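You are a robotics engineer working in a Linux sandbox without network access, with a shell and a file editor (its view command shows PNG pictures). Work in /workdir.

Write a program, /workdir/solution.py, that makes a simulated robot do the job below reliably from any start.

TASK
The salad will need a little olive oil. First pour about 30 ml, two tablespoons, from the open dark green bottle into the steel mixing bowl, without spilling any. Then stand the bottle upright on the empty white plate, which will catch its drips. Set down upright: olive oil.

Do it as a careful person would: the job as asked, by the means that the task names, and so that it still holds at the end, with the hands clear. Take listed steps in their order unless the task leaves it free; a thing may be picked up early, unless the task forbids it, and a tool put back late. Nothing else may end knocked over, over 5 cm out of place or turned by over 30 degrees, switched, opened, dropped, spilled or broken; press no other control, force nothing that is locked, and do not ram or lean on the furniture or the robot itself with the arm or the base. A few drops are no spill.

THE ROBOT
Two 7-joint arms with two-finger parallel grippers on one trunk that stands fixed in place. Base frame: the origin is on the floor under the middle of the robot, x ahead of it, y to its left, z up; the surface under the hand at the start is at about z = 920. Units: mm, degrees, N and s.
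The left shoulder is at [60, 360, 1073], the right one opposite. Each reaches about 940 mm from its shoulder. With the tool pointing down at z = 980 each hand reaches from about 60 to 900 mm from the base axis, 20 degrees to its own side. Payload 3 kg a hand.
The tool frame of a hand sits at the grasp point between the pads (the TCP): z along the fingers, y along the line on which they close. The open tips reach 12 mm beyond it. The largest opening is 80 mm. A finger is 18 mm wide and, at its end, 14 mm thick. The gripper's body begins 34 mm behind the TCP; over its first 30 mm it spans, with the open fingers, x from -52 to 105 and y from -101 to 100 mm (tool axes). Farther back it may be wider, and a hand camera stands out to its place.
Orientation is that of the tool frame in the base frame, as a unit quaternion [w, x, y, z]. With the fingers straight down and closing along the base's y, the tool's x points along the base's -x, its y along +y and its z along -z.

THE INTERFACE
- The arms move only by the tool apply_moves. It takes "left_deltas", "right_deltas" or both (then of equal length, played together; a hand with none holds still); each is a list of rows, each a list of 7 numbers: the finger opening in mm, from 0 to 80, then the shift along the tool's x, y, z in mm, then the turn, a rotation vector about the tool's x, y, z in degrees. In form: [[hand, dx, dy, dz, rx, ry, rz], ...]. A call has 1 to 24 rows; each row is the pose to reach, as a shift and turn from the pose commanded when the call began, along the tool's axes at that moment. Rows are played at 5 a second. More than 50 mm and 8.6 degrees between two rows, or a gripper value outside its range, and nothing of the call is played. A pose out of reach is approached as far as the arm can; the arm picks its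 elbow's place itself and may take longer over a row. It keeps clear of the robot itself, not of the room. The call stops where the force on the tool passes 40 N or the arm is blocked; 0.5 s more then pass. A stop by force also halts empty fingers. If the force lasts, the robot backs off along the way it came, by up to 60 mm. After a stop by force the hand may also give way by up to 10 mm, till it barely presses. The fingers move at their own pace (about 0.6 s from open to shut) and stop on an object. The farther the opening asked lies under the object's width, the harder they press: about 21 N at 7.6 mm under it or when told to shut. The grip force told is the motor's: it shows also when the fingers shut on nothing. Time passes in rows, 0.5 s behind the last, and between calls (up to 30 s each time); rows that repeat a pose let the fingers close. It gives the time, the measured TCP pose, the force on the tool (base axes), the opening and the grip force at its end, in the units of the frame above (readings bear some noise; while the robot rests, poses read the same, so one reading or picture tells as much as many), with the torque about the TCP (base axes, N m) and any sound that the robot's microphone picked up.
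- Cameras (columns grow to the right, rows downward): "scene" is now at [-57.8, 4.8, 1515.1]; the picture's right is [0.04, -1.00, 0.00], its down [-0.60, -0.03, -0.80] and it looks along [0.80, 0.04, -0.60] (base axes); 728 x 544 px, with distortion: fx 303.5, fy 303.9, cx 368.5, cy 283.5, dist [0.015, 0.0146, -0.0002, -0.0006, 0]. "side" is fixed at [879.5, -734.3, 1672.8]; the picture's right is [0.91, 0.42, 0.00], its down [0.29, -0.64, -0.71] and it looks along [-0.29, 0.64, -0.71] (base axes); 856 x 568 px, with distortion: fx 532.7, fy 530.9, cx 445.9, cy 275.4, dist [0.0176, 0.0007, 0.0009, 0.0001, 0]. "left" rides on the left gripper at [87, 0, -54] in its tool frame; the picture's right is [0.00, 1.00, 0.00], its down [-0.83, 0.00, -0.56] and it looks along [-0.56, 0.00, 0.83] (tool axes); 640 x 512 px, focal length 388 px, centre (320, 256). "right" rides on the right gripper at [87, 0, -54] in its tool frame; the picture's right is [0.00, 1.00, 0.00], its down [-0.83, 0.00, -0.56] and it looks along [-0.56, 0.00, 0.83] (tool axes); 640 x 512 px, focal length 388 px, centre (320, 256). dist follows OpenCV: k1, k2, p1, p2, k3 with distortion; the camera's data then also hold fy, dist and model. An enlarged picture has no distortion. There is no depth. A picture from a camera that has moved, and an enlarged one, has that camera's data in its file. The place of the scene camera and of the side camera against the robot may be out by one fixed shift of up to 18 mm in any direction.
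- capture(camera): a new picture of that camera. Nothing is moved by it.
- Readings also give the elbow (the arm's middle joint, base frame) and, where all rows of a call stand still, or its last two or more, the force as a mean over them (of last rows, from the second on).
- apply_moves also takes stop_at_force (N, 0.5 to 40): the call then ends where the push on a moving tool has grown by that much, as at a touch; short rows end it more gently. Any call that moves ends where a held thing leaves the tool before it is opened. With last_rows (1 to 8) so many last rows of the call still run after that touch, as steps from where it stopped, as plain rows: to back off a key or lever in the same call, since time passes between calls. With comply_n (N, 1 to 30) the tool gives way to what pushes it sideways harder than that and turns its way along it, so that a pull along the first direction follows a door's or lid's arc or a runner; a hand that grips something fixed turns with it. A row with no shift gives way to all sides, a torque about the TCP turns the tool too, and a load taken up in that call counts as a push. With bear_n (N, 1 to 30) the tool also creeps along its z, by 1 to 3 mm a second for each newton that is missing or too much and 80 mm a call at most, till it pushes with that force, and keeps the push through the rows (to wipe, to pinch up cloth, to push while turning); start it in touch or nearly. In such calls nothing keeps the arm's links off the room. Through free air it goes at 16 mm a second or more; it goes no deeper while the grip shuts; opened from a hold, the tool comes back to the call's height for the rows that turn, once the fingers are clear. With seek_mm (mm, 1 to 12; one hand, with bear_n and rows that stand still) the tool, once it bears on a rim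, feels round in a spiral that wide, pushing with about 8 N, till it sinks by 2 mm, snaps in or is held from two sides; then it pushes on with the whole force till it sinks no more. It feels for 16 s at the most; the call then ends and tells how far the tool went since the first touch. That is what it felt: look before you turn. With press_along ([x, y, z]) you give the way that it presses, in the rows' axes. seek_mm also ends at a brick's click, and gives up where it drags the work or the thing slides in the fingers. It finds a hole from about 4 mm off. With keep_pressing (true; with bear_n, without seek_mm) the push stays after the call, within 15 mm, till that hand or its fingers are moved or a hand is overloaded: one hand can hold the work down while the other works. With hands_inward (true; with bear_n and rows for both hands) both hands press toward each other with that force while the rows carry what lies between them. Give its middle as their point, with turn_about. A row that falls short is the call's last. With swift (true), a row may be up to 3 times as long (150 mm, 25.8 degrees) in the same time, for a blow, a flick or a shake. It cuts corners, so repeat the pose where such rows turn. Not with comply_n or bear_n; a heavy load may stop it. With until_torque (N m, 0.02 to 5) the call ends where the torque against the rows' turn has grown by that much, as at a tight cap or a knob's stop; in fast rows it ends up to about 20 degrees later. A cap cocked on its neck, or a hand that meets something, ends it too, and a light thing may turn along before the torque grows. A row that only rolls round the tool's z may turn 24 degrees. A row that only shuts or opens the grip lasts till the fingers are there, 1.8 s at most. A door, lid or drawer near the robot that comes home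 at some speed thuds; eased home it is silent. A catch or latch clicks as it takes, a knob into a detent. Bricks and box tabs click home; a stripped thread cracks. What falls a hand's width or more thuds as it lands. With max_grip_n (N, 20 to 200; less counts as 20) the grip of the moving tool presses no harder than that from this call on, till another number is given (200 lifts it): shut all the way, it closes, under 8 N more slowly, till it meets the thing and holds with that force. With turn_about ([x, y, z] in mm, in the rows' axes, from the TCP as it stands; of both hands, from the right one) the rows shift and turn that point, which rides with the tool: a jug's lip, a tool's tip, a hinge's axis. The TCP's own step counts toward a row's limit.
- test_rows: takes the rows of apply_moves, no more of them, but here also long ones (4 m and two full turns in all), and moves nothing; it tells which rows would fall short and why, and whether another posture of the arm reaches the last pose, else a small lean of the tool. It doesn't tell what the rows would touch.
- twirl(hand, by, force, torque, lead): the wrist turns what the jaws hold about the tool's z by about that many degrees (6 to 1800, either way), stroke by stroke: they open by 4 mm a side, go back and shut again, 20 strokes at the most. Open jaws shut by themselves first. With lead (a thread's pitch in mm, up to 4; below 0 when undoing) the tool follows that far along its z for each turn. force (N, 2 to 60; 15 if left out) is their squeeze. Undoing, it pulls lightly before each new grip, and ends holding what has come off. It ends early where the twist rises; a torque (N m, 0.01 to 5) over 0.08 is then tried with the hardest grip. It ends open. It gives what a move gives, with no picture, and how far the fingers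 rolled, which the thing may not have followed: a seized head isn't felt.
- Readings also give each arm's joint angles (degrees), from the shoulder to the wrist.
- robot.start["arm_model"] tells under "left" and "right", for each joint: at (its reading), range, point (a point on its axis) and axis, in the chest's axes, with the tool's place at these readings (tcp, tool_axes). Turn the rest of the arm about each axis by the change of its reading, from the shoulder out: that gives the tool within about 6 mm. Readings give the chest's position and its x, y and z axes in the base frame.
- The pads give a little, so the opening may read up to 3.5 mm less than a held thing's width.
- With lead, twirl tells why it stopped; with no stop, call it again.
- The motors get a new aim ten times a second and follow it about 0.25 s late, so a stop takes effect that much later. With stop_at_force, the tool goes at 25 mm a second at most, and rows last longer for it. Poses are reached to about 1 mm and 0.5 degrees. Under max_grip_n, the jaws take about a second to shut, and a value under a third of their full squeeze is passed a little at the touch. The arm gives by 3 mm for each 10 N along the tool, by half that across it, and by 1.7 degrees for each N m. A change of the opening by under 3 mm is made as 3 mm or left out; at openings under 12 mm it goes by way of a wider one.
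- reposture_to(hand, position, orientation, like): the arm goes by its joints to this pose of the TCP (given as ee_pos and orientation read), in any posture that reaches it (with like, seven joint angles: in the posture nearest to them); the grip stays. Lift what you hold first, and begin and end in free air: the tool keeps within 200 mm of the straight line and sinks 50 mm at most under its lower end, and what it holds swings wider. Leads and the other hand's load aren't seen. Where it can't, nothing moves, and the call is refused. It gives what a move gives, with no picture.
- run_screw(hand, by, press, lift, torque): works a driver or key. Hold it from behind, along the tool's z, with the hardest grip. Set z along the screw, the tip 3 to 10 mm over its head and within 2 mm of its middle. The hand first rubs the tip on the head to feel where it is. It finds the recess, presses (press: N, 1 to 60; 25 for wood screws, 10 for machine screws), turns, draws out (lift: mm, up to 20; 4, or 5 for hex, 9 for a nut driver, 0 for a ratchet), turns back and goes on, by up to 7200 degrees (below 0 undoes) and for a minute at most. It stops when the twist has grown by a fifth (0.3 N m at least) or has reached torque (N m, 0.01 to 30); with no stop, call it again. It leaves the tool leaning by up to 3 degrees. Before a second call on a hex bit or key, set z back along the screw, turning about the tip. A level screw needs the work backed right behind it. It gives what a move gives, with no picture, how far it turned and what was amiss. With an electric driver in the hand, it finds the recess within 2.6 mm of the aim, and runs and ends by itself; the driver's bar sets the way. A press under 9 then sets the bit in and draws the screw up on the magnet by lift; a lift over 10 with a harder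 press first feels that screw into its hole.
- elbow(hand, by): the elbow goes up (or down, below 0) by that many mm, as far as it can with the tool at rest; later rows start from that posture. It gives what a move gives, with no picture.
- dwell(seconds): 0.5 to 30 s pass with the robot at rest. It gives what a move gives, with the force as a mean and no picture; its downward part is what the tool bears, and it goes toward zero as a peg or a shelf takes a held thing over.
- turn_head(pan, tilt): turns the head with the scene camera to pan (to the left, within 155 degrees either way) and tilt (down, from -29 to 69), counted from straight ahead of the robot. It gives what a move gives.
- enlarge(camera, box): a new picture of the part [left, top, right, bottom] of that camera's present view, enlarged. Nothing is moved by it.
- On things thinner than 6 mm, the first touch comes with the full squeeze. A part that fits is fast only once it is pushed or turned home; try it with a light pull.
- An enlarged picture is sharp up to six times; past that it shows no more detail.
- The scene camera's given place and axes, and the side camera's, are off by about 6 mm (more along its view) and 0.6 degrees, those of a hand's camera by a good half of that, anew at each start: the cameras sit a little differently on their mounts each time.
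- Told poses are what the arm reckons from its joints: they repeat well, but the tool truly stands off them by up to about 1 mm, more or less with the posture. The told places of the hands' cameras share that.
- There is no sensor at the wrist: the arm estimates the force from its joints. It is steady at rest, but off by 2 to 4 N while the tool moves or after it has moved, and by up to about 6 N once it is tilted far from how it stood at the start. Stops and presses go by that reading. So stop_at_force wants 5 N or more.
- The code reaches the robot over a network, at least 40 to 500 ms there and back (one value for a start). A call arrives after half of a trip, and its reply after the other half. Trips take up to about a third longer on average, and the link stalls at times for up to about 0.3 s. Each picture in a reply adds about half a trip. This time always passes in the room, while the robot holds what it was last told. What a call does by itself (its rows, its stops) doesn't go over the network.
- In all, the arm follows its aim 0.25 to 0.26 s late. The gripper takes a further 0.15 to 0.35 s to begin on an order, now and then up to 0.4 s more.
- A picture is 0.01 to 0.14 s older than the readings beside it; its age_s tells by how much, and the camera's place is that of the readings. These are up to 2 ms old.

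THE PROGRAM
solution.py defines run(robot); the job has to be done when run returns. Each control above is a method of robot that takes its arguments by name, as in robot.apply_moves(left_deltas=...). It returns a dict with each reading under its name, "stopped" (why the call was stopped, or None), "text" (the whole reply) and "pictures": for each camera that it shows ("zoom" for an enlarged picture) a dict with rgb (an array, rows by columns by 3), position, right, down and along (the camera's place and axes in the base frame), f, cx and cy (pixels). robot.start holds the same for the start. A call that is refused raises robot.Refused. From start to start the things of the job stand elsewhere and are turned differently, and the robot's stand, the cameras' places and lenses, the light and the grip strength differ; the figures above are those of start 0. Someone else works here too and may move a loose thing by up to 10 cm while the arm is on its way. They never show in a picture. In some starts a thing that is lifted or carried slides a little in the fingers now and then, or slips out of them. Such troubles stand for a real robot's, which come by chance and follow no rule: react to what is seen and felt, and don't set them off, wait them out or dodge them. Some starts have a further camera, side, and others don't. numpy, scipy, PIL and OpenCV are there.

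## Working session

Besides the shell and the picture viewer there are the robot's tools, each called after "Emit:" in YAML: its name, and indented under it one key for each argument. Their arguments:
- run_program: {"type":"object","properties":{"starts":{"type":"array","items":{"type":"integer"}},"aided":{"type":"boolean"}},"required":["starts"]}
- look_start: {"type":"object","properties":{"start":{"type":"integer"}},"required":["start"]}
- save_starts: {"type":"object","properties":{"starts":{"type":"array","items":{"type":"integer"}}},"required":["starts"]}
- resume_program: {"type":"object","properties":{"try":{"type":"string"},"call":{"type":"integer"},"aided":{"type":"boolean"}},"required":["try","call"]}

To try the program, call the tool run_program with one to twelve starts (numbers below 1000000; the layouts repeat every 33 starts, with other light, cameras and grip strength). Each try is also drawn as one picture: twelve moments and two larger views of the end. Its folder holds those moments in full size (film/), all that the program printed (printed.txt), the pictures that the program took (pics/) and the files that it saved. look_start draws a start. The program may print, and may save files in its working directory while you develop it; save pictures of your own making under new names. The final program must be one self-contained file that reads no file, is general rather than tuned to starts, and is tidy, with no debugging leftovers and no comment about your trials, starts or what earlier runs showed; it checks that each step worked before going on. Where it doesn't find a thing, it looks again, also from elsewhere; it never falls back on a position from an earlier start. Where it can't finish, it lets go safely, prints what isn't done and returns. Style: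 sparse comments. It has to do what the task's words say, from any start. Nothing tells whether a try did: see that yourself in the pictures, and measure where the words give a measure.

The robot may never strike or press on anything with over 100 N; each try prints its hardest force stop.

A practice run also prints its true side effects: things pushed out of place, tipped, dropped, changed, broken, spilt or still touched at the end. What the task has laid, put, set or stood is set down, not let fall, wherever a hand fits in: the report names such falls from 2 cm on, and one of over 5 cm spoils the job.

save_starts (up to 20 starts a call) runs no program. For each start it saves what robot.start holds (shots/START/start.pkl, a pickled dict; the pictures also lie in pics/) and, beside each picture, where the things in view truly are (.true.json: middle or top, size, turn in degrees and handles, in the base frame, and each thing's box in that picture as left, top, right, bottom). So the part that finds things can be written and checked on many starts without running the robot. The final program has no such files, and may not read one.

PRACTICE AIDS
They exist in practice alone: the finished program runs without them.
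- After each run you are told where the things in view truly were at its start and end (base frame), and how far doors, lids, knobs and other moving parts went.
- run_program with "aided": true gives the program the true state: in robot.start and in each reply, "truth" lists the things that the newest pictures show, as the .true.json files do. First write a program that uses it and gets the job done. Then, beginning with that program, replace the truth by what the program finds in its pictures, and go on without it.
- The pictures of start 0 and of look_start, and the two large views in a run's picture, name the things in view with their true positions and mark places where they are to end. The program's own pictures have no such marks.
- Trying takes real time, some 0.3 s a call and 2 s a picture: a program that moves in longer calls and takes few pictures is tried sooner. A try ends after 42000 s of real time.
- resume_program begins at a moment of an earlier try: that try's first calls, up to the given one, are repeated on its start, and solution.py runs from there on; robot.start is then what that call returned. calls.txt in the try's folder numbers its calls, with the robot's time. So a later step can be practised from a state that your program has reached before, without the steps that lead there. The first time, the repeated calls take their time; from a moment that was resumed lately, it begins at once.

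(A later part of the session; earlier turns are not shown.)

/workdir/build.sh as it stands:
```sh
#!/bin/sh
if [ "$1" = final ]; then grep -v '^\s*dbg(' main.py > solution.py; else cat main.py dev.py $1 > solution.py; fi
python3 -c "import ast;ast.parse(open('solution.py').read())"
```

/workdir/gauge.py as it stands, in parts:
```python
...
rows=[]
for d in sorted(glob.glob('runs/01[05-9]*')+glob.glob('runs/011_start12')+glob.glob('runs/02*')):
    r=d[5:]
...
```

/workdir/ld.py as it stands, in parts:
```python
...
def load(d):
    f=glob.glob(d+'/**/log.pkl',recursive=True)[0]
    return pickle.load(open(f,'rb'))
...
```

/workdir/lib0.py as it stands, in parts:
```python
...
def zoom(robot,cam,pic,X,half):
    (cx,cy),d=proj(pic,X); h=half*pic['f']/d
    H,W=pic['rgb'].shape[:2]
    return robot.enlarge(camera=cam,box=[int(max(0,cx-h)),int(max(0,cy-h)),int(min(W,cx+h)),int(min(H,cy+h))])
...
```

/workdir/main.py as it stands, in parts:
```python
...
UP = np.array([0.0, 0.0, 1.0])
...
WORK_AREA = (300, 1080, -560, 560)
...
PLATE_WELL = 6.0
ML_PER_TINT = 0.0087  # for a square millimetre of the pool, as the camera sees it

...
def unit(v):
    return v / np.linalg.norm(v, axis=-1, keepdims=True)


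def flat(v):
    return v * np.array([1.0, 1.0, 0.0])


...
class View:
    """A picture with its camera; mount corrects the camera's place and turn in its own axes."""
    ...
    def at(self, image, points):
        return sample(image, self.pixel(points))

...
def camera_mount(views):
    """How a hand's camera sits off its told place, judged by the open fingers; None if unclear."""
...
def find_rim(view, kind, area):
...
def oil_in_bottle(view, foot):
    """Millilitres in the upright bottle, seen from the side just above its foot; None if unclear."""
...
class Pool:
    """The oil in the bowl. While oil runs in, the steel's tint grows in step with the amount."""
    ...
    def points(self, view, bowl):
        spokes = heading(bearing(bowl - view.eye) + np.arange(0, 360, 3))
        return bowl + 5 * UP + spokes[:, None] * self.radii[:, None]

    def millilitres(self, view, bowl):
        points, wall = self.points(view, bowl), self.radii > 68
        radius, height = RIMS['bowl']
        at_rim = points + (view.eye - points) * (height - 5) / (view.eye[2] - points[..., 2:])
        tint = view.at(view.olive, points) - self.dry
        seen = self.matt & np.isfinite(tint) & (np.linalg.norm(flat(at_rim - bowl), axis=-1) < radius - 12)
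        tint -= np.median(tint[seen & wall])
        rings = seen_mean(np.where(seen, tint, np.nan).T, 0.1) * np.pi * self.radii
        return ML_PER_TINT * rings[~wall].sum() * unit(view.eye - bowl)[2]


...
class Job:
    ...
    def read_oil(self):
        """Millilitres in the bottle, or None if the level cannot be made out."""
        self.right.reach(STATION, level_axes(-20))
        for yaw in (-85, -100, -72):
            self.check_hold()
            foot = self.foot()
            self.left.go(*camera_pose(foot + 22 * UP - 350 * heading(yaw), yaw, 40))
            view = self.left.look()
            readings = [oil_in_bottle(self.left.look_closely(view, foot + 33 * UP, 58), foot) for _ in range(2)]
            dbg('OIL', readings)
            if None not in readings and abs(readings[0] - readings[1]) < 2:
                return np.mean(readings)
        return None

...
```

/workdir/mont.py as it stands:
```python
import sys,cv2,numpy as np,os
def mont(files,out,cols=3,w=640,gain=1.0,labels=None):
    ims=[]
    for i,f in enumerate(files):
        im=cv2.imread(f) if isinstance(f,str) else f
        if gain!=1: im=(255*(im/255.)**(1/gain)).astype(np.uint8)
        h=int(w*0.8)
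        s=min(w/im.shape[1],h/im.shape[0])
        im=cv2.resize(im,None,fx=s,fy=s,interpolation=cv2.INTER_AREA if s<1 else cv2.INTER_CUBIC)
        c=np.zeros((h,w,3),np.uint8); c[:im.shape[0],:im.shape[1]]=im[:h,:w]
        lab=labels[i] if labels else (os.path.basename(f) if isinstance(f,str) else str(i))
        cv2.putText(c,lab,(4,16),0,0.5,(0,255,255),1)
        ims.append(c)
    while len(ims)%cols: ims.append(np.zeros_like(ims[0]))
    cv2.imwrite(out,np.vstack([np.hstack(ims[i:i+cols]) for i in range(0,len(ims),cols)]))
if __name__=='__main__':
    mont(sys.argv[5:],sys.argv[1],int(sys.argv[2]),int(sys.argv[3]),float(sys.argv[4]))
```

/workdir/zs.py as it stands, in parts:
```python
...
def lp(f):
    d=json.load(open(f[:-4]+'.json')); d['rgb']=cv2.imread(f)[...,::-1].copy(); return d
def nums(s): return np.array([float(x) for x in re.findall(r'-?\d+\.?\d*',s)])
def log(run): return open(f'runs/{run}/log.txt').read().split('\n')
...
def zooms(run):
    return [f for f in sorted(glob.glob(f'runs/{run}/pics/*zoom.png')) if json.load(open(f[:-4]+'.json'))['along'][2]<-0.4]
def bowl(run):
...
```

Emit:
run_program:
  starts: [20,21,22,23,24,25]

```text
start 20: the program ran to its end; ended at 111 s after 146 calls; force stops 0; side effects: none; picture: runs/022_start20/film.png
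truly, at the start (base frame, mm): olive oil bottle middle [794.0, -103.0, 1034.0], turned -53.0 degrees; steel mixing bowl middle [817.0, -342.0, 955.0], turned -22.0 degrees; salad plate middle [563.0, 200.0, 932.0], turned -77.0 degrees
truly, at the end (base frame, mm): olive oil bottle middle [565.0, 201.0, 1040.0], turned -24.0 degrees; steel mixing bowl middle [817.0, -342.0, 955.0], turned -22.0 degrees; salad plate middle [563.0, 200.0, 932.0], turned -77.0 degrees; tall glass middle [730.0, 535.0, 995.0], turned -90.0 degrees
truly, parts that move: top end island unit drawer slides from 0 (shut) to 475 (open) mm: 0 at the start, 0 to 0 on the way, 0 at the end; second end island unit drawer slides from 0 (shut) to 475 (open) mm: 0 at the start, 0 to 0 on the way, 0 at the end
Poured 35 ml; the bottle stands on the plate.

start 21: the program ran to its end; ended at 105 s after 126 calls; force stops 0; side effects: none; picture: runs/022_start21/film.png
truly, at the start (base frame, mm): olive oil bottle middle [737.0, -9.0, 1034.0], turned -76.0 degrees; steel mixing bowl middle [753.0, -318.0, 955.0], turned 70.0 degrees; salad plate middle [752.0, 209.0, 932.0], turned -60.0 degrees; tall glass middle [730.0, 485.0, 995.0], turned -90.0 degrees; lemon middle [800.0, 420.0, 948.0], turned -50.0 degrees
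truly, at the end (base frame, mm): olive oil bottle middle [759.0, 207.0, 1040.0], turned -59.0 degrees; steel mixing bowl middle [753.0, -318.0, 955.0], turned 70.0 degrees; salad plate middle [752.0, 209.0, 932.0], turned -60.0 degrees; tall glass middle [730.0, 485.0, 995.0], turned -90.0 degrees; lemon middle [800.0, 420.0, 948.0], turned -50.0 degrees; bottle cap middle [894.0, 603.0, 1121.0], turned -65.0 degrees
truly, parts that move: top end island unit drawer slides from 0 (shut) to 475 (open) mm: 0 at the start, 0 to 0 on the way, 0 at the end; second end island unit drawer slides from 0 (shut) to 475 (open) mm: 0 at the start, 0 to 0 on the way, 0 at the end
Poured 29 ml; the bottle stands on the plate.

start 22: the program ran to its end; ended at 124 s after 116 calls; force stops 0; side effects: none; picture: runs/022_start22/film.png
truly, at the start (base frame, mm): olive oil bottle middle [730.0, 107.0, 1034.0], turned -110.0 degrees; steel mixing bowl middle [734.0, -333.0, 955.0], turned 117.0 degrees; salad plate middle [496.0, 271.0, 932.0], turned -151.0 degrees; tall glass middle [680.0, 535.0, 995.0], turned -90.0 degrees
truly, at the end (base frame, mm): olive oil bottle middle [494.0, 268.0, 1040.0], turned -90.0 degrees; steel mixing bowl middle [734.0, -333.0, 955.0], turned 117.0 degrees; salad plate middle [496.0, 271.0, 932.0], turned -151.0 degrees; tall glass middle [680.0, 535.0, 995.0], turned -90.0 degrees; lemon middle [750.0, 470.0, 948.0], turned -50.0 degrees; bottle cap middle [844.0, 653.0, 1121.0], turned -65.0 degrees
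truly, parts that move: top end island unit drawer slides from 0 (shut) to 475 (open) mm: 0 at the start, 0 to 0 on the way, 0 at the end
Poured 30 ml; the bottle stands on the plate.

start 23: the program ran to its end; ended at 132 s after 108 calls; force stops 0; side effects: none; picture: runs/022_start23/film.png
truly, at the start (base frame, mm): olive oil bottle middle [828.0, -23.0, 1034.0], turned 54.0 degrees; steel mixing bowl middle [712.0, -304.0, 955.0], turned 73.0 degrees; salad plate middle [699.0, 253.0, 932.0], turned 143.0 degrees; tall glass middle [680.0, 535.0, 995.0], turned -90.0 degrees; lemon middle [750.0, 470.0, 948.0], turned -50.0 degrees
truly, at the end (base frame, mm): olive oil bottle middle [698.0, 252.0, 1040.0], turned 75.0 degrees; steel mixing bowl middle [712.0, -304.0, 955.0], turned 73.0 degrees; salad plate middle [699.0, 253.0, 932.0], turned 143.0 degrees; tall glass middle [680.0, 535.0, 995.0], turned -90.0 degrees; lemon middle [750.0, 470.0, 948.0], turned -50.0 degrees; bottle cap middle [844.0, 653.0, 1121.0], turned -65.0 degrees
truly, parts that move: top end island unit drawer slides from 0 (shut) to 475 (open) mm: 0 at the start, 0 to 0 on the way, 0 at the end; second end island unit drawer slides from 0 (shut) to 475 (open) mm: 0 at the start, 0 to 0 on the way, 0 at the end
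Poured 30 ml; the bottle stands on the plate.

start 24: the program ran to its end; ended at 108 s after 118 calls; force stops 0; side effects: none; picture: runs/022_start24/film.png
truly, at the start (base frame, mm): olive oil bottle middle [701.0, -18.0, 1034.0], turned -93.0 degrees; steel mixing bowl middle [679.0, -284.0, 955.0], turned 145.0 degrees; salad plate middle [738.0, 282.0, 932.0], turned -103.0 degrees; tall glass middle [680.0, 535.0, 995.0], turned -90.0 degrees; lemon middle [750.0, 470.0, 948.0], turned -50.0 degrees
truly, at the end (base frame, mm): olive oil bottle middle [737.0, 280.0, 1040.0], turned -78.0 degrees; steel mixing bowl middle [679.0, -284.0, 955.0], turned 145.0 degrees; salad plate middle [738.0, 282.0, 932.0], turned -103.0 degrees; tall glass middle [680.0, 535.0, 995.0], turned -90.0 degrees; lemon middle [750.0, 470.0, 948.0], turned -50.0 degrees; bottle cap middle [844.0, 653.0, 1121.0], turned -65.0 degrees
truly, parts that move: top end island unit drawer slides from 0 (shut) to 475 (open) mm: 0 at the start, 0 to 0 on the way, 0 at the end; second end island unit drawer slides from 0 (shut) to 475 (open) mm: 0 at the start, 0 to 0 on the way, 0 at the end
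Poured 27 ml; the bottle stands on the plate.

start 25: the program ran to its end; ended at 122 s after 110 calls; force stops 0; side effects: none; picture: runs/022_start25/film.png
truly, at the start (base frame, mm): olive oil bottle middle [815.0, 70.0, 1034.0], turned 39.0 degrees; steel mixing bowl middle [724.0, -314.0, 955.0], turned 61.0 degrees; salad plate middle [551.0, 128.0, 932.0], turned -13.0 degrees; tall glass middle [680.0, 485.0, 995.0], turned -90.0 degrees; lemon middle [750.0, 420.0, 948.0], turned -50.0 degrees
truly, at the end (base frame, mm): olive oil bottle middle [549.0, 126.0, 1040.0], turned 55.0 degrees; steel mixing bowl middle [724.0, -314.0, 955.0], turned 61.0 degrees; salad plate middle [551.0, 128.0, 932.0], turned -13.0 degrees; tall glass middle [680.0, 485.0, 995.0], turned -90.0 degrees; bottle cap middle [844.0, 603.0, 1121.0], turned -65.0 degrees; lemon middle [750.0, 420.0, 948.0], turned -50.0 degrees
truly, parts that move: top end island unit drawer slides from 0 (shut) to 475 (open) mm: 0 at the start, 0 to 0 on the way, 0 at the end
Poured 30 ml; the bottle stands on the plate.
```

```bash
cd /workdir && cat runs/022_start20/calls.txt | cut -c1-110 | sed -n 1,150p | awk 'NR<48 || NR>100'; ls runs/022_start20/pics/*.png | xargs -n1 basename | tr '\n' ' '
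```

```text
1 1.6 s apply_moves
2 4.3 s apply_moves
3 4.4 s capture
4 4.6 s capture
5 8.9 s reposture_to
6 8.9 s test_rows
7 9.7 s apply_moves
8 11.4 s apply_moves
9 12.7 s apply_moves
10 12.8 s capture
11 15.1 s apply_moves
12 15.1 s capture
13 17.8 s apply_moves
14 17.8 s capture
15 19.2 s apply_moves
16 19.3 s capture
17 20.2 s apply_moves
18 22.1 s apply_moves
19 22.1 s capture
20 24.0 s apply_moves
21 26.6 s apply_moves
22 26.6 s capture
23 26.9 s capture
24 28.6 s apply_moves
25 28.6 s capture
26 29.0 s capture
27 31.8 s apply_moves
28 31.9 s capture
29 31.9 s enlarge
30 32.1 s enlarge
31 35.7 s apply_moves
32 37.7 s apply_moves
33 37.8 s capture
34 37.9 s capture
35 38.2 s capture
36 39.1 s apply_moves
37 42.5 s apply_moves
38 42.5 s enlarge
39 43.7 s apply_moves
40 43.7 s enlarge
41 44.5 s apply_moves
42 44.5 s enlarge
43 45.3 s apply_moves
44 45.4 s enlarge
45 46.1 s apply_moves
46 46.2 s enlarge
47 46.9 s apply_moves
101 71.5 s dwell
102 74.6 s apply_moves
103 77.8 s apply_moves
104 81.3 s apply_moves
105 81.3 s capture
106 81.7 s capture
107 84.5 s apply_moves
108 84.5 s capture
109 84.6 s enlarge
110 84.7 s enlarge
111 84.9 s capture
112 85.2 s capture
113 86.6 s apply_moves
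114 86.7 s capture
115 86.7 s enlarge
116 86.8 s enlarge
117 87.0 s capture
118 87.2 s capture
119 89.1 s apply_moves
120 89.2 s capture
121 89.2 s enlarge
122 89.3 s enlarge
123 90.2 s apply_moves
124 93.1 s apply_moves
125 93.1 s capture
126 93.3 s test_rows
127 97.1 s apply_moves
128 97.1 s capture
129 97.4 s capture
130 97.6 s capture
131 98.8 s apply_moves
132 98.8 s capture
133 99.1 s capture
134 99.2 s capture
135 99.3 s capture
136 99.6 s capture
137 100.4 s apply_moves
138 104.4 s apply_moves
139 104.4 s capture
140 104.6 s capture
141 106.0 s apply_moves
142 107.9 s apply_moves
143 109.5 s apply_moves
144 110.8 s apply_moves
145 110.8 s capture
146 110.9 s capture
000_left.png 000_right.png 000_scene.png 000_side.png 003_right.png 004_left.png 011_right.png 014_right.png 016_right.png 018_right.png 022_right.png 026_right.png 027_left.png 029_right.png 030_left.png 033_left.png 034_zoom.png 035_zoom.png 039_left.png 040_right.png 041_left.png 044_zoom.png 047_zoom.png 049_zoom.png 051_zoom.png 053_zoom.png 055_zoom.png 057_zoom.png 059_zoom.png 062_zoom.png 064_zoom.png 066_zoom.png 068_zoom.png 070_zoom.png 072_zoom.png 074_zoom.png 077_zoom.png 079_zoom.png 081_zoom.png 083_zoom.png 085_zoom.png 087_zoom.png 089_zoom.png 092_zoom.png 094_zoom.png 096_zoom.png 098_zoom.png 100_zoom.png 102_zoom.png 104_zoom.png 107_zoom.png 109_zoom.png 111_zoom.png 118_right.png 119_left.png 121_left.png 122_zoom.png 123_zoom.png 124_right.png 125_left.png 128_left.png 129_zoom.png 130_zoom.png 131_right.png 132_left.png 134_left.png 135_zoom.png 136_zoom.png 140_left.png 143_right.png 144_left.png 145_left.png 148_right.png 149_left.png 150_left.png 151_right.png 152_left.png 156_right.png 157_left.png 163_left.png 164_right.png 
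```

View /workdir/runs/022_start20/film.png

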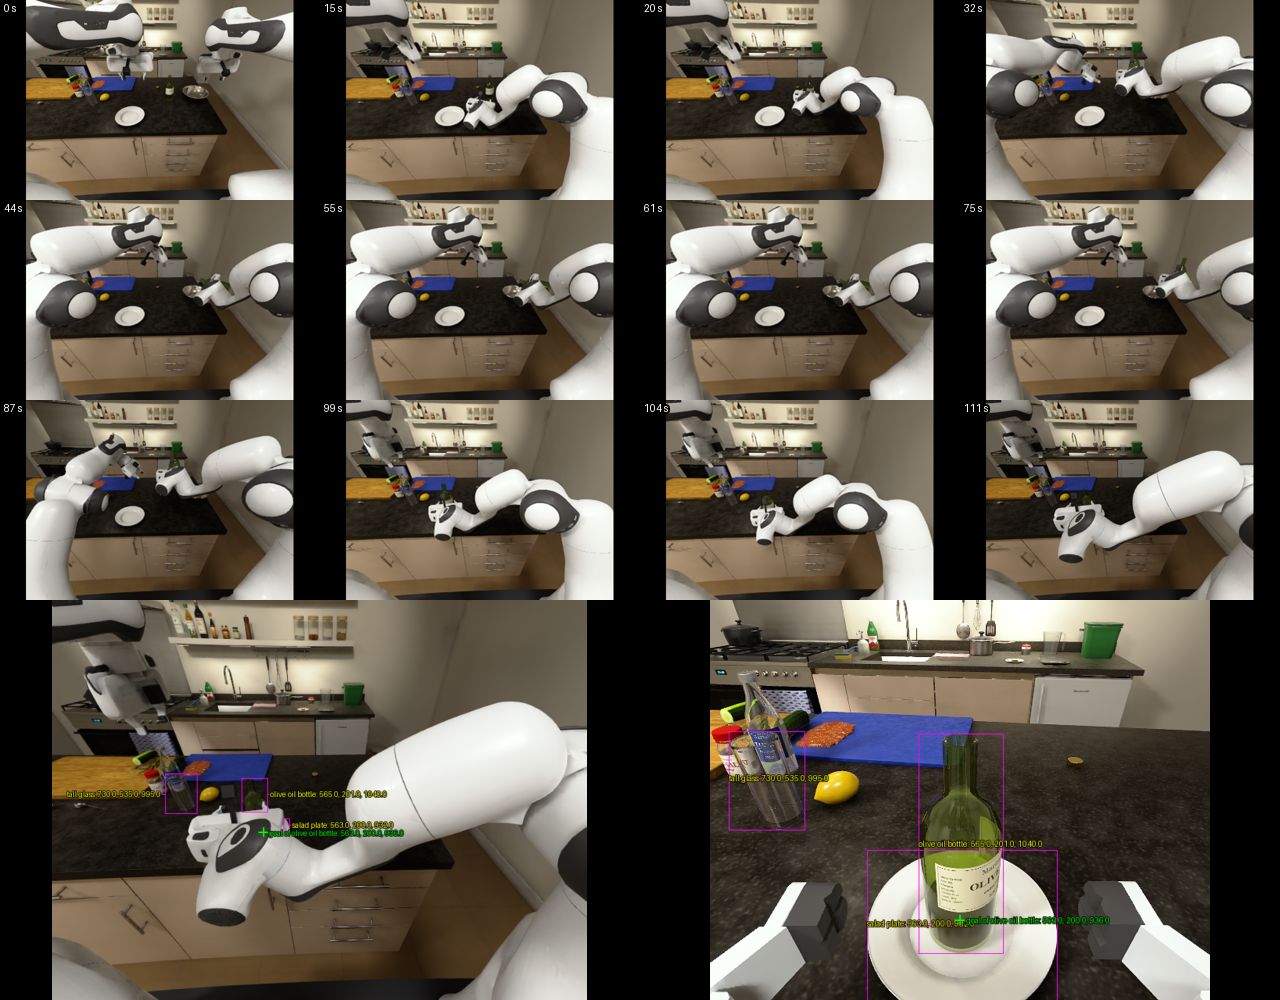

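```bash
cd /workdir && cat > replay.py <<'EOF'
import sys,glob,json
from zs import *
import main
Q=[]
main.dbg=lambda *a: Q.append(a)
def replay(r,verbose=True):
    P=f'runs/{r}/pics/'; lefts=sorted(glob.glob(P+'*_left.png'))
    m=camera_mount([View(lp(f)) for f in lefts[:2]])
    Z=sorted(glob.glob(P+'*zoom.png')); out=[]; pool=None; series=[]
    for f in Z:
        p=lp(f); v=View(p,m); prev=[l for l in lefts if l<f][-1]; V=View(lp(prev),m)
        if p['along'][2]>-0.4:
            raw=View(lp(prev)); foot=raw.eye-22*UP+350*unit(flat(raw.axes[2]))
            del Q[:]; ml=oil_in_bottle(v,foot)
            out.append((f[-12:-9],None if ml is None else round(ml,1),[(round(float(q[1][0]),1),round(float(q[2]),2)) for q in Q]))
        else:
            if pool is None: b=find_rim(V,'bowl',WORK_AREA); pool=Pool(v,b); el=np.degrees(np.arcsin(unit(v.eye-b)[2]))
            series.append(pool.millilitres(v,b))
    print(r,'el %.0f'%el,'tint',np.round(series,1) if verbose else np.round(series[-3:],1))
    for o in out: print('   ',o)
if __name__=='__main__':
    for r in sys.argv[1:]: replay(r)
EOF
python3 replay.py 022_start20; P=runs/022_start20/pics; python3 mont.py m.png 4 400 0.7 $P/034_zoom.png $P/122_zoom.png $P/129_zoom.png $P/135_zoom.png $P/044_zoom.png $P/089_zoom.png $P/109_zoom.png $P/111_zoom.png
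```

```text
022_start20 el 40 tint [ 0.   0.3  0.2  0.3  0.3  0.2  0.2  0.3  0.3  0.3  0.3  0.4  0.9  3.1
  6.9 11.5 13.9 16.7 18.8 20.1 19.6 21.1 22.5 24.2 25.2 25.4 26.2 26.5
 27.4 28.3 29.2 30.5]
    ('034', np.float64(206.3), [(0.1, 0.91), (57.7, 1.0)])
    ('035', np.float64(204.7), [(0.1, 0.93), (57.3, 1.0)])
    ('122', np.float64(172.0), [(1.5, 0.94), (50.6, 0.99)])
    ('123', np.float64(168.3), [(1.5, 0.92), (49.7, 1.0)])
    ('129', np.float64(168.4), [(-1.2, 0.97), (47.0, 0.96)])
    ('130', np.float64(171.0), [(-1.2, 0.95), (47.7, 1.0)])
    ('135', np.float64(170.0), [(1.9, 0.92), (50.6, 0.91)])
    ('136', np.float64(170.9), [(1.8, 0.92), (50.7, 0.89)])
```

View /workdir/m.png

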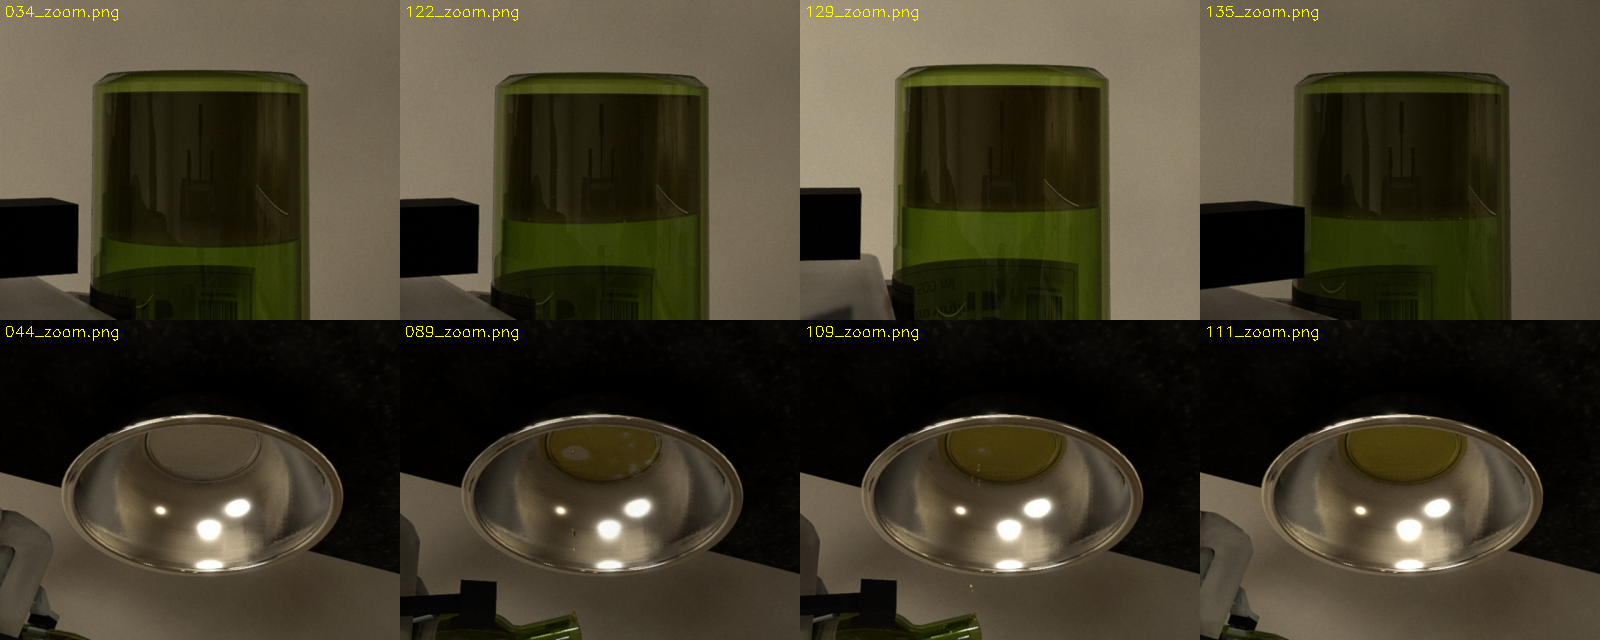

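```bash
cd /workdir && cat > ratio.py <<'EOF'
import sys,glob,json,pickle
from zs import *
import main
from multiprocessing import Pool as MP
def one(r):
  try:
    P=f'runs/{r}/pics/'; lefts=sorted(glob.glob(P+'*_left.png'))
    m=camera_mount([View(lp(f)) for f in lefts[:2]])
    Z=sorted(glob.glob(P+'*zoom.png')); lev=[[],[]]; pz=[]
    for f in Z:
        a=json.load(open(f[:-4]+'.json'))['along']; prev=[l for l in lefts if l<f][-1]
        if a[2]>-0.4:
            raw=View(lp(prev)); foot=raw.eye-22*UP+350*unit(flat(raw.axes[2]))
            ml=oil_in_bottle(View(lp(f),m),foot)
            if ml: lev[bool(pz)].append(ml)
        else:
            if lev[1]: break
            pz.append((f,prev))
    b=find_rim(View(lp(pz[0][1]),m),'bowl',WORK_AREA); V=[View(lp(pz[i][0]),m) for i in (0,-2,-1)]
    pool=Pool(V[0],b); el=np.degrees(np.arcsin(unit(V[0].eye-b)[2]))
    pts=pool.points(V[0],b); dry=[np.nanmedian(V[0].at(c,pts)[:,:60][pool.matt[:,:60]]) for c in (V[0].red,V[0].green,V[0].blue)]
    tint=(V[2].at(V[2].olive,pts)-pool.dry)
    return dict(r=r,el=el,true=np.mean(lev[0])-np.mean(lev[1]),last=pool.millilitres(V[1],b),end=pool.millilitres(V[2],b),dry=np.exp(dry)-12,prof=np.nanmedian(tint[np.r_[0:20,100:120]],0),b=b)
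  except Exception as e: return dict(r=r,err=repr(e))
if __name__=='__main__':
    R=[d[5:] for d in sorted(glob.glob('runs/01[3-9]*')+glob.glob('runs/02*'))]
    with MP() as p: D=p.map(one,R)
    pickle.dump(D,open('ratio.pkl','wb'))
    for d in sorted([d for d in D if 'err' not in d],key=lambda d:d['el']): print(d['r'],'el %.1f true %.1f last %.1f end %.1f ratio %.2f'%(d['el'],d['true'],d['last'],d['end'],max(d['end'],d['last'])/d['true']),d['dry'].round(),d['prof'][[40,80,100,110,120,130]].round(2))
    print([(d['r'],d['err']) for d in D if 'err' in d])
EOF
python3 ratio.py 2>/dev/null
```

```text
[('013_start1', 'NameError("name \'dbg\' is not defined")'), ('014_start12', 'NameError("name \'dbg\' is not defined")'), ('014_start3', 'NameError("name \'dbg\' is not defined")'), ('015_start1', 'NameError("name \'dbg\' is not defined")'), ('015_start19', 'NameError("name \'dbg\' is not defined")'), ('015_start38', 'NameError("name \'dbg\' is not defined")'), ('015_start9', 'NameError("name \'dbg\' is not defined")'), ('016_start35', 'NameError("name \'dbg\' is not defined")'), ('016_start37', 'NameError("name \'dbg\' is not defined")'), ('016_start39', 'NameError("name \'dbg\' is not defined")'), ('016_start40', 'NameError("name \'dbg\' is not defined")'), ('016_start41', 'NameError("name \'dbg\' is not defined")'), ('016_start43', 'NameError("name \'dbg\' is not defined")'), ('017_start44', 'NameError("name \'dbg\' is not defined")'), ('017_start46', 'NameError("name \'dbg\' is not defined")'), ('018_start1', 'NameError("name \'dbg\' is not defined")'), ('018_start12', 'NameError("name \'dbg\' is not defined")'), ('018_start44', 'NameError("name \'dbg\' is not defined")'), ('018_start47', 'NameError("name \'dbg\' is not defined")'), ('019_start48', 'NameError("name \'dbg\'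 is not defined")'), ('019_start49', 'NameError("name \'dbg\' is not defined")'), ('019_start50', 'NameError("name \'dbg\' is not defined")'), ('020_start34', 'NameError("name \'dbg\' is not defined")'), ('020_start36', 'NameError("name \'dbg\' is not defined")'), ('020_start45', 'NameError("name \'dbg\' is not defined")'), ('020_start48', 'NameError("name \'dbg\' is not defined")'), ('020_start51', 'NameError("name \'dbg\' is not defined")'), ('020_start52', 'NameError("name \'dbg\' is not defined")'), ('021_start67', 'NameError("name \'dbg\' is not defined")'), ('021_start77', 'NameError("name \'dbg\' is not defined")'), ('021_start78', 'NameError("name \'dbg\' is not defined")'), ('022_start20', 'NameError("name \'dbg\' is not defined")'), ('022_start21', 'NameError("name \'dbg\' is not defined")'), ('022_start22', 'NameError("name \'dbg\' is not defined")'), ('022_start23', 'NameError("name \'dbg\' is not defined")'), ('022_start24', 'NameError("name \'dbg\' is not defined")'), ('022_start25', 'NameError("name \'dbg\' is not defined")')]
```

```bash
cd /workdir && sed -i 's/^import main$/import main; main.dbg=lambda *a:None/' ratio.py && python3 ratio.py 2>/dev/null
```

```text
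016_start40 el 39.3 true 33.1 last 26.5 end 26.2 ratio 0.80 [102.  85.  62.] [0.56 0.56 0.38 0.01 0.   0.  ]
022_start20 el 39.6 true 35.4 last 29.2 end 30.5 ratio 0.86 [116. 105.  82.] [ 0.65  0.63  0.44  0.02 -0.01 -0.  ]
014_start3 el 40.2 true 105.3 last 77.8 end 22.4 ratio 0.74 [102.  88.  60.] [0.44 0.41 0.4  0.35 0.3  0.25]
014_start12 el 40.7 true 91.9 last 27.0 end 27.0 ratio 0.29 [102.  87.  62.] [0.39 0.39 0.33 0.31 0.29 0.22]
018_start12 el 40.8 true 31.1 last 29.4 end 29.6 ratio 0.95 [95. 81. 57.] [ 0.62  0.59  0.46  0.05 -0.   -0.  ]
020_start36 el 40.8 true 33.3 last 28.8 end 28.3 ratio 0.87 [105.  86.  62.] [ 0.6   0.57  0.4   0.    0.01 -0.  ]
015_start19 el 41.2 true 27.4 last 27.2 end 28.7 ratio 1.05 [93. 83. 60.] [ 0.58  0.59  0.46  0.01 -0.    0.  ]
020_start45 el 41.2 true 34.1 last 29.8 end 32.0 ratio 0.94 [93. 82. 62.] [0.64 0.63 0.45 0.02 0.   0.  ]
016_start37 el 41.2 true 33.5 last 28.8 end 30.3 ratio 0.90 [94. 87. 66.] [0.62 0.59 0.42 0.01 0.   0.  ]
020_start52 el 41.6 true 29.5 last 30.2 end 31.0 ratio 1.05 [80. 64. 42.] [ 0.61  0.62  0.48  0.01 -0.   -0.  ]
016_start39 el 42.2 true 31.6 last 28.6 end 30.4 ratio 0.96 [84. 70. 49.] [ 0.59  0.6   0.47  0.01  0.   -0.  ]
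018_start47 el 42.2 true 32.8 last 28.9 end 29.2 ratio 0.89 [103.  94.  73.] [ 0.58  0.54  0.43  0.01  0.   -0.  ]
022_start22 el 42.2 true 29.3 last 28.8 end 29.8 ratio 1.02 [111.  99.  74.] [ 0.6   0.58  0.46  0.04 -0.   -0.  ]
022_start21 el 42.5 true 28.0 last 28.3 end 28.9 ratio 1.03 [110.  95.  69.] [ 0.57  0.55  0.49  0.03 -0.   -0.  ]
015_start38 el 43.3 true 29.8 last 27.9 end 29.3 ratio 0.98 [87. 78. 59.] [ 0.56  0.55  0.43  0.01 -0.    0.  ]
021_start77 el 43.5 true -28.6 last 29.2 end 30.6 ratio -1.07 [94. 83. 61.] [ 0.6   0.58  0.42  0.01 -0.    0.  ]
018_start44 el 43.6 true 28.7 last 28.6 end 29.6 ratio 1.03 [101.  85.  60.] [ 0.58  0.58  0.42  0.    0.   -0.  ]
020_start34 el 43.8 true 31.1 last 30.4 end 31.4 ratio 1.01 [84. 68. 45.] [ 0.61  0.6   0.47 -0.   -0.    0.  ]
017_start44 el 43.9 true 18.4 last 18.8 end 19.3 ratio 1.05 [97. 82. 57.] [ 0.46  0.49  0.37  0.    0.   -0.  ]
022_start25 el 43.9 true 29.9 last 27.9 end 29.6 ratio 0.99 [103.  94.  73.] [0.58 0.55 0.41 0.   0.   0.  ]
016_start41 el 43.9 true 27.2 last 27.8 end 29.9 ratio 1.10 [69. 58. 40.] [0.56 0.59 0.46 0.02 0.   0.  ]
016_start35 el 44.1 true 30.0 last 29.2 end 29.9 ratio 1.00 [98. 82. 58.] [ 0.6   0.57  0.4   0.    0.01 -0.  ]
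015_start9 el 44.1 true 27.0 last 26.8 end 27.6 ratio 1.02 [86. 69. 44.] [ 0.57  0.58  0.41  0.   -0.   -0.  ]
022_start23 el 44.1 true 30.5 last 29.4 end 30.5 ratio 1.00 [91. 80. 60.] [ 0.59  0.57  0.42  0.    0.   -0.  ]
019_start49 el 44.2 true 28.3 last 28.2 end 29.6 ratio 1.05 [111.  98.  73.] [0.56 0.55 0.45 0.04 0.   0.  ]
022_start24 el 44.3 true 27.4 last 28.3 end 28.7 ratio 1.05 [111.  96.  71.] [ 0.56  0.54  0.41  0.   -0.   -0.  ]
019_start50 el 44.3 true 28.6 last 29.5 end 30.0 ratio 1.05 [81. 69. 46.] [ 0.58  0.57  0.45  0.    0.   -0.  ]
017_start46 el 44.3 true 20.1 last 18.9 end 19.7 ratio 0.98 [119. 104.  77.] [ 0.48  0.45  0.33 -0.01  0.    0.  ]
019_start48 el 44.5 true nan last 30.2 end 30.8 ratio nan [95. 86. 62.] [ 0.59  0.59  0.49  0.    0.01 -0.  ]
021_start67 el 44.5 true 29.7 last 29.3 end 30.4 ratio 1.02 [84. 68. 42.] [ 0.56  0.59  0.49  0.    0.   -0.  ]
015_start1 el 44.5 true 28.9 last 28.3 end 29.6 ratio 1.03 [89. 75. 53.] [ 0.57  0.57  0.47  0.   -0.   -0.  ]
020_start51 el 44.5 true 29.2 last 29.2 end 28.4 ratio 1.00 [93. 82. 58.] [0.56 0.54 0.44 0.01 0.   0.  ]
018_start1 el 44.6 true 28.5 last 29.7 end 30.5 ratio 1.07 [91. 77. 54.] [0.59 0.57 0.46 0.   0.   0.  ]
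020_start48 el 44.7 true 31.2 last 29.5 end 30.5 ratio 0.98 [89. 80. 57.] [ 0.58  0.56  0.42  0.   -0.   -0.  ]
016_start43 el 44.8 true 30.5 last 29.8 end 31.2 ratio 1.02 [68. 60. 43.] [ 0.61  0.6   0.42 -0.   -0.   -0.  ]
[('013_start1', "IndexError('list index out of range')"), ('021_start78', "IndexError('list index out of range')")]
```

```bash
cd /workdir && python3 - <<'EOF'
import pickle,os
from zs import *
D=[d for d in pickle.load(open('ratio.pkl','rb')) if 'err' not in d and not d['r'].startswith('014')]
rows=[]
for d in D:
    t=d['true']
    if os.path.exists(f"runs/{d['r']}/log.txt"):
        l=[l for l in log(d['r']) if 'POURED' in l][0].split('POURED')[1]
        if 'None' in l: continue
        n=nums(l); t=n[0]-n[1]
    if t<24: continue
    rows.append((d['el'],max(d['end'],d['last'])/t,*d['dry'],t))
A=np.array(rows); y=np.log(A[:,1]); s=np.log(np.sin(np.radians(A[:,0]))/np.sin(np.radians(44)))
print(len(A),'sd now',y.std().round(3),'mean',y.mean().round(3))
for name,X in (('el',np.c_[s*0+1,s]),('el+bright',np.c_[s*0+1,s,np.log(A[:,3]/80)]),('el+cast',np.c_[s*0+1,s,np.log(A[:,3]/A[:,4])-0.33])):
    c=np.linalg.lstsq(X,y,rcond=None)[0]; r=y-X@c; print(name,c.round(3),'sd',r.std().round(3),'range',r.min().round(3),r.max().round(3))
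for p in (1,1.5,2):
    r=y-p*s; print('remove',p,'mean',r.mean().round(3),'sd',r.std().round(3),(r-r.mean()).min().round(3),(r-r.mean()).max().round(3))
print('true mean',A[:,5].mean())
EOF
```

```text
30 sd now 0.063 mean -0.006
el [0.025 1.556] sd 0.042 range -0.084 0.091
el+bright [ 0.022  1.403 -0.089] sd 0.04 range -0.072 0.088
el+cast [0.02  1.361 0.317] sd 0.039 range -0.067 0.091
remove 1 mean 0.014 sd 0.045 -0.092 0.072
remove 1.5 mean 0.023 sd 0.042 -0.085 0.089
remove 2 mean 0.033 sd 0.044 -0.078 0.106
true mean 30.002748740355123
```

```bash
cd /workdir && cp main.py main_022.py && python3 - <<'EOF'
s=open('main.py').read()
def rep(a,b):
    global s
    assert s.count(a)==1,(s.count(a),a)
    s=s.replace(a,b)
rep("ML_PER_TINT = 0.0087  # for a square millimetre of the pool, as the camera sees it","ML_PER_TINT = 0.00492  # for a square millimetre of the pool")
rep("return ML_PER_TINT * rings[~wall].sum() * unit(view.eye - bowl)[2]","return ML_PER_TINT * rings[~wall].sum() / np.sqrt(unit(view.eye - bowl)[2])  # a low view sees less")
rep("foot + 33 * UP, 58), foot) for _ in range(2)]","foot + 33 * UP, 58), foot) for _ in range(3)]")
rep("abs(readings[0] - readings[1]) < 2:","np.ptp(readings) < 5:")
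open('main.py','w').write(s)
EOF
./build.sh final && grep -c dbg solution.py; md5sum solution.py; python3 replay.py 022_start20 022_start24 | grep -v "('"
```

```text
0
d7643e5f51755737a4f5eaa364119dad  solution.py
022_start20 el 40 tint [ 0.   0.3  0.2  0.3  0.3  0.3  0.3  0.4  0.3  0.4  0.3  0.4  1.   3.4
  7.6 12.8 15.4 18.5 20.8 22.3 21.8 23.5 25.  26.8 28.  28.2 29.  29.4
 30.5 31.4 32.4 33.9]
022_start24 el 44 tint [ 0.   0.1  0.1  0.2  0.2  0.1  0.2  0.2  0.2  0.6  1.1  4.   7.7 11.3
 13.8 16.4 18.1 20.5 21.9 24.4 25.  26.4 27.5 27.8]
```

Emit:
run_program:
  starts: [26,27,28,29,30,31,32]

```text
start 26: the program ran to its end; ended at 140 s after 116 calls; force stops 0; side effects: none; picture: runs/023_start26/film.png
truly, at the start (base frame, mm): olive oil bottle middle [706.0, -105.0, 1034.0], turned 86.0 degrees; steel mixing bowl middle [744.0, -333.0, 955.0], turned -136.0 degrees; salad plate middle [613.0, 284.0, 932.0], turned 99.0 degrees; tall glass middle [730.0, 535.0, 995.0], turned -90.0 degrees; lemon middle [800.0, 470.0, 948.0], turned -50.0 degrees
truly, at the end (base frame, mm): olive oil bottle middle [612.0, 280.0, 1040.0], turned 112.0 degrees; steel mixing bowl middle [744.0, -333.0, 955.0], turned -136.0 degrees; salad plate middle [613.0, 284.0, 932.0], turned 99.0 degrees; tall glass middle [730.0, 535.0, 995.0], turned -90.0 degrees; lemon middle [800.0, 470.0, 948.0], turned -50.0 degrees; bottle cap middle [894.0, 653.0, 1121.0], turned -65.0 degrees
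truly, parts that move: top end island unit drawer slides from 0 (shut) to 475 (open) mm: 0 at the start, 0 to 0 on the way, 0 at the end; second end island unit drawer slides from 0 (shut) to 475 (open) mm: 0 at the start, 0 to 0 on the way, 0 at the end
Poured 32 ml; the bottle stands on the plate.

start 27: the program ran to its end; ended at 122 s after 112 calls; force stops 0; side effects: none; picture: runs/023_start27/film.png
truly, at the start (base frame, mm): olive oil bottle middle [865.0, 43.0, 1034.0], turned 154.0 degrees; steel mixing bowl middle [814.0, -195.0, 955.0], turned 161.0 degrees; salad plate middle [555.0, 231.0, 932.0], turned -164.0 degrees
truly, at the end (base frame, mm): olive oil bottle middle [555.0, 228.0, 1040.0], turned 177.0 degrees; steel mixing bowl middle [814.0, -195.0, 955.0], turned 161.0 degrees; salad plate middle [555.0, 231.0, 932.0], turned -164.0 degrees; tall glass middle [730.0, 535.0, 995.0], turned -90.0 degrees
truly, parts that move: top end island unit drawer slides from 0 (shut) to 475 (open) mm: 0 at the start, 0 to 0 on the way, 0 at the end; second end island unit drawer slides from 0 (shut) to 475 (open) mm: 0 at the start, 0 to 0 on the way, 0 at the end
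Poured 29 ml; the bottle stands on the plate.

start 28: the program ran to its end; ended at 107 s after 130 calls; force stops 0; side effects: none; picture: runs/023_start28/film.png
truly, at the start (base frame, mm): olive oil bottle middle [690.0, 26.0, 1034.0], turned 178.0 degrees; steel mixing bowl middle [747.0, -278.0, 955.0], turned -16.0 degrees; salad plate middle [543.0, 318.0, 932.0], turned 100.0 degrees
truly, at the end (base frame, mm): olive oil bottle middle [547.0, 318.0, 1040.0], turned -165.0 degrees; steel mixing bowl middle [747.0, -278.0, 955.0], turned -16.0 degrees; salad plate middle [543.0, 318.0, 932.0], turned 100.0 degrees; tall glass middle [730.0, 585.0, 995.0], turned -90.0 degrees
truly, parts that move: top end island unit drawer slides from 0 (shut) to 475 (open) mm: 0 at the start, 0 to 0 on the way, 0 at the end; second end island unit drawer slides from 0 (shut) to 475 (open) mm: 0 at the start, 0 to 0 on the way, 0 at the end
Poured 30 ml; the bottle stands on the plate.

start 29: the program ran to its end; ended at 119 s after 116 calls; force stops 0; side effects: none; picture: runs/023_start29/film.png
truly, at the start (base frame, mm): olive oil bottle middle [709.0, -24.0, 1034.0], turned -37.0 degrees; steel mixing bowl middle [854.0, -324.0, 955.0], turned -126.0 degrees; salad plate middle [557.0, 176.0, 932.0], turned 176.0 degrees; lemon middle [800.0, 420.0, 948.0], turned -50.0 degrees; tall glass middle [730.0, 485.0, 995.0], turned -90.0 degrees
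truly, at the end (base frame, mm): olive oil bottle middle [555.0, 178.0, 1040.0], turned -18.0 degrees; steel mixing bowl middle [854.0, -324.0, 955.0], turned -126.0 degrees; salad plate middle [557.0, 176.0, 932.0], turned 176.0 degrees; tall glass middle [730.0, 485.0, 995.0], turned -90.0 degrees; bottle cap middle [894.0, 603.0, 1121.0], turned -65.0 degrees; lemon middle [800.0, 420.0, 948.0], turned -50.0 degrees
truly, parts that move: top end island unit drawer slides from 0 (shut) to 475 (open) mm: 0 at the start, 0 to 0 on the way, 0 at the end; second end island unit drawer slides from 0 (shut) to 475 (open) mm: 0 at the start, 0 to 0 on the way, 0 at the end
Poured 30 ml; the bottle stands on the plate.

start 30: the program ran to its end; ended at 165 s after 131 calls; force stops 0; side effects: none; picture: runs/023_start30/film.png
truly, at the start (base frame, mm): olive oil bottle middle [641.0, -151.0, 1034.0], turned -71.0 degrees; steel mixing bowl middle [885.0, -248.0, 955.0], turned -42.0 degrees; salad plate middle [474.0, 193.0, 932.0], turned -145.0 degrees
truly, at the end (base frame, mm): olive oil bottle middle [472.0, 190.0, 1040.0], turned -39.0 degrees; steel mixing bowl middle [885.0, -248.0, 955.0], turned -42.0 degrees; salad plate middle [474.0, 193.0, 932.0], turned -145.0 degrees; tall glass middle [680.0, 585.0, 995.0], turned -90.0 degrees; lemon middle [750.0, 520.0, 948.0], turned -50.0 degrees
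truly, parts that move: top end island unit drawer slides from 0 (shut) to 475 (open) mm: 0 at the start, 0 to 0 on the way, 0 at the end; second end island unit drawer slides from 0 (shut) to 475 (open) mm: 0 at the start, 0 to 0 on the way, 0 at the end
Poured 29 ml; the bottle stands on the plate.

start 31: the program ran to its end; ended at 121 s after 112 calls; force stops 0; side effects: none; picture: runs/023_start31/film.png
truly, at the start (base frame, mm): olive oil bottle middle [821.0, -36.0, 1034.0], turned 28.0 degrees; steel mixing bowl middle [681.0, -319.0, 955.0], turned 13.0 degrees; salad plate middle [492.0, 213.0, 932.0], turned 3.0 degrees; top end island unit drawer middle [607.0, -160.0, 788.0], slid to 0.0 (shut 0.0, open 475.0)
truly, at the end (base frame, mm): olive oil bottle middle [490.0, 213.0, 1040.0], turned 58.0 degrees; steel mixing bowl middle [681.0, -319.0, 955.0], turned 13.0 degrees; salad plate middle [492.0, 213.0, 932.0], turned 3.0 degrees; tall glass middle [680.0, 535.0, 995.0], turned -90.0 degrees; lemon middle [750.0, 470.0, 948.0], turned -50.0 degrees; bottle cap middle [844.0, 653.0, 1121.0], turned -65.0 degrees
truly, parts that move: top end island unit drawer slides from 0 (shut) to 475 (open) mm: 0 at the start, 0 to 0 on the way, 0 at the end; second end island unit drawer slides from 0 (shut) to 475 (open) mm: 0 at the start, 0 to 0 on the way, 0 at the end
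Poured 28 ml; the bottle stands on the plate.

start 32: the program ran to its end; ended at 112 s after 122 calls; force stops 0; side effects: none; picture: runs/023_start32/film.png
truly, at the start (base frame, mm): olive oil bottle middle [723.0, 4.0, 1034.0], turned 69.0 degrees; steel mixing bowl middle [793.0, -322.0, 955.0], turned -127.0 degrees; salad plate middle [638.0, 267.0, 932.0], turned -178.0 degrees; top end island unit drawer middle [657.0, -160.0, 788.0], slid to 0.0 (shut 0.0, open 475.0)
truly, at the end (base frame, mm): olive oil bottle middle [637.0, 268.0, 1040.0], turned 87.0 degrees; steel mixing bowl middle [793.0, -322.0, 955.0], turned -127.0 degrees; salad plate middle [638.0, 267.0, 932.0], turned -178.0 degrees; tall glass middle [730.0, 535.0, 995.0], turned -90.0 degrees; lemon middle [800.0, 470.0, 948.0], turned -50.0 degrees; bottle cap middle [894.0, 653.0, 1121.0], turned -65.0 degrees
truly, parts that move: top end island unit drawer slides from 0 (shut) to 475 (open) mm: 0 at the start, 0 to 0 on the way, 0 at the end; second end island unit drawer slides from 0 (shut) to 475 (open) mm: 0 at the start, 0 to 0 on the way, 0 at the end
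Poured 31 ml; the bottle stands on the plate.
```

```bash
cd /workdir && md5sum solution.py
```

```text
d7643e5f51755737a4f5eaa364119dad  solution.py
```

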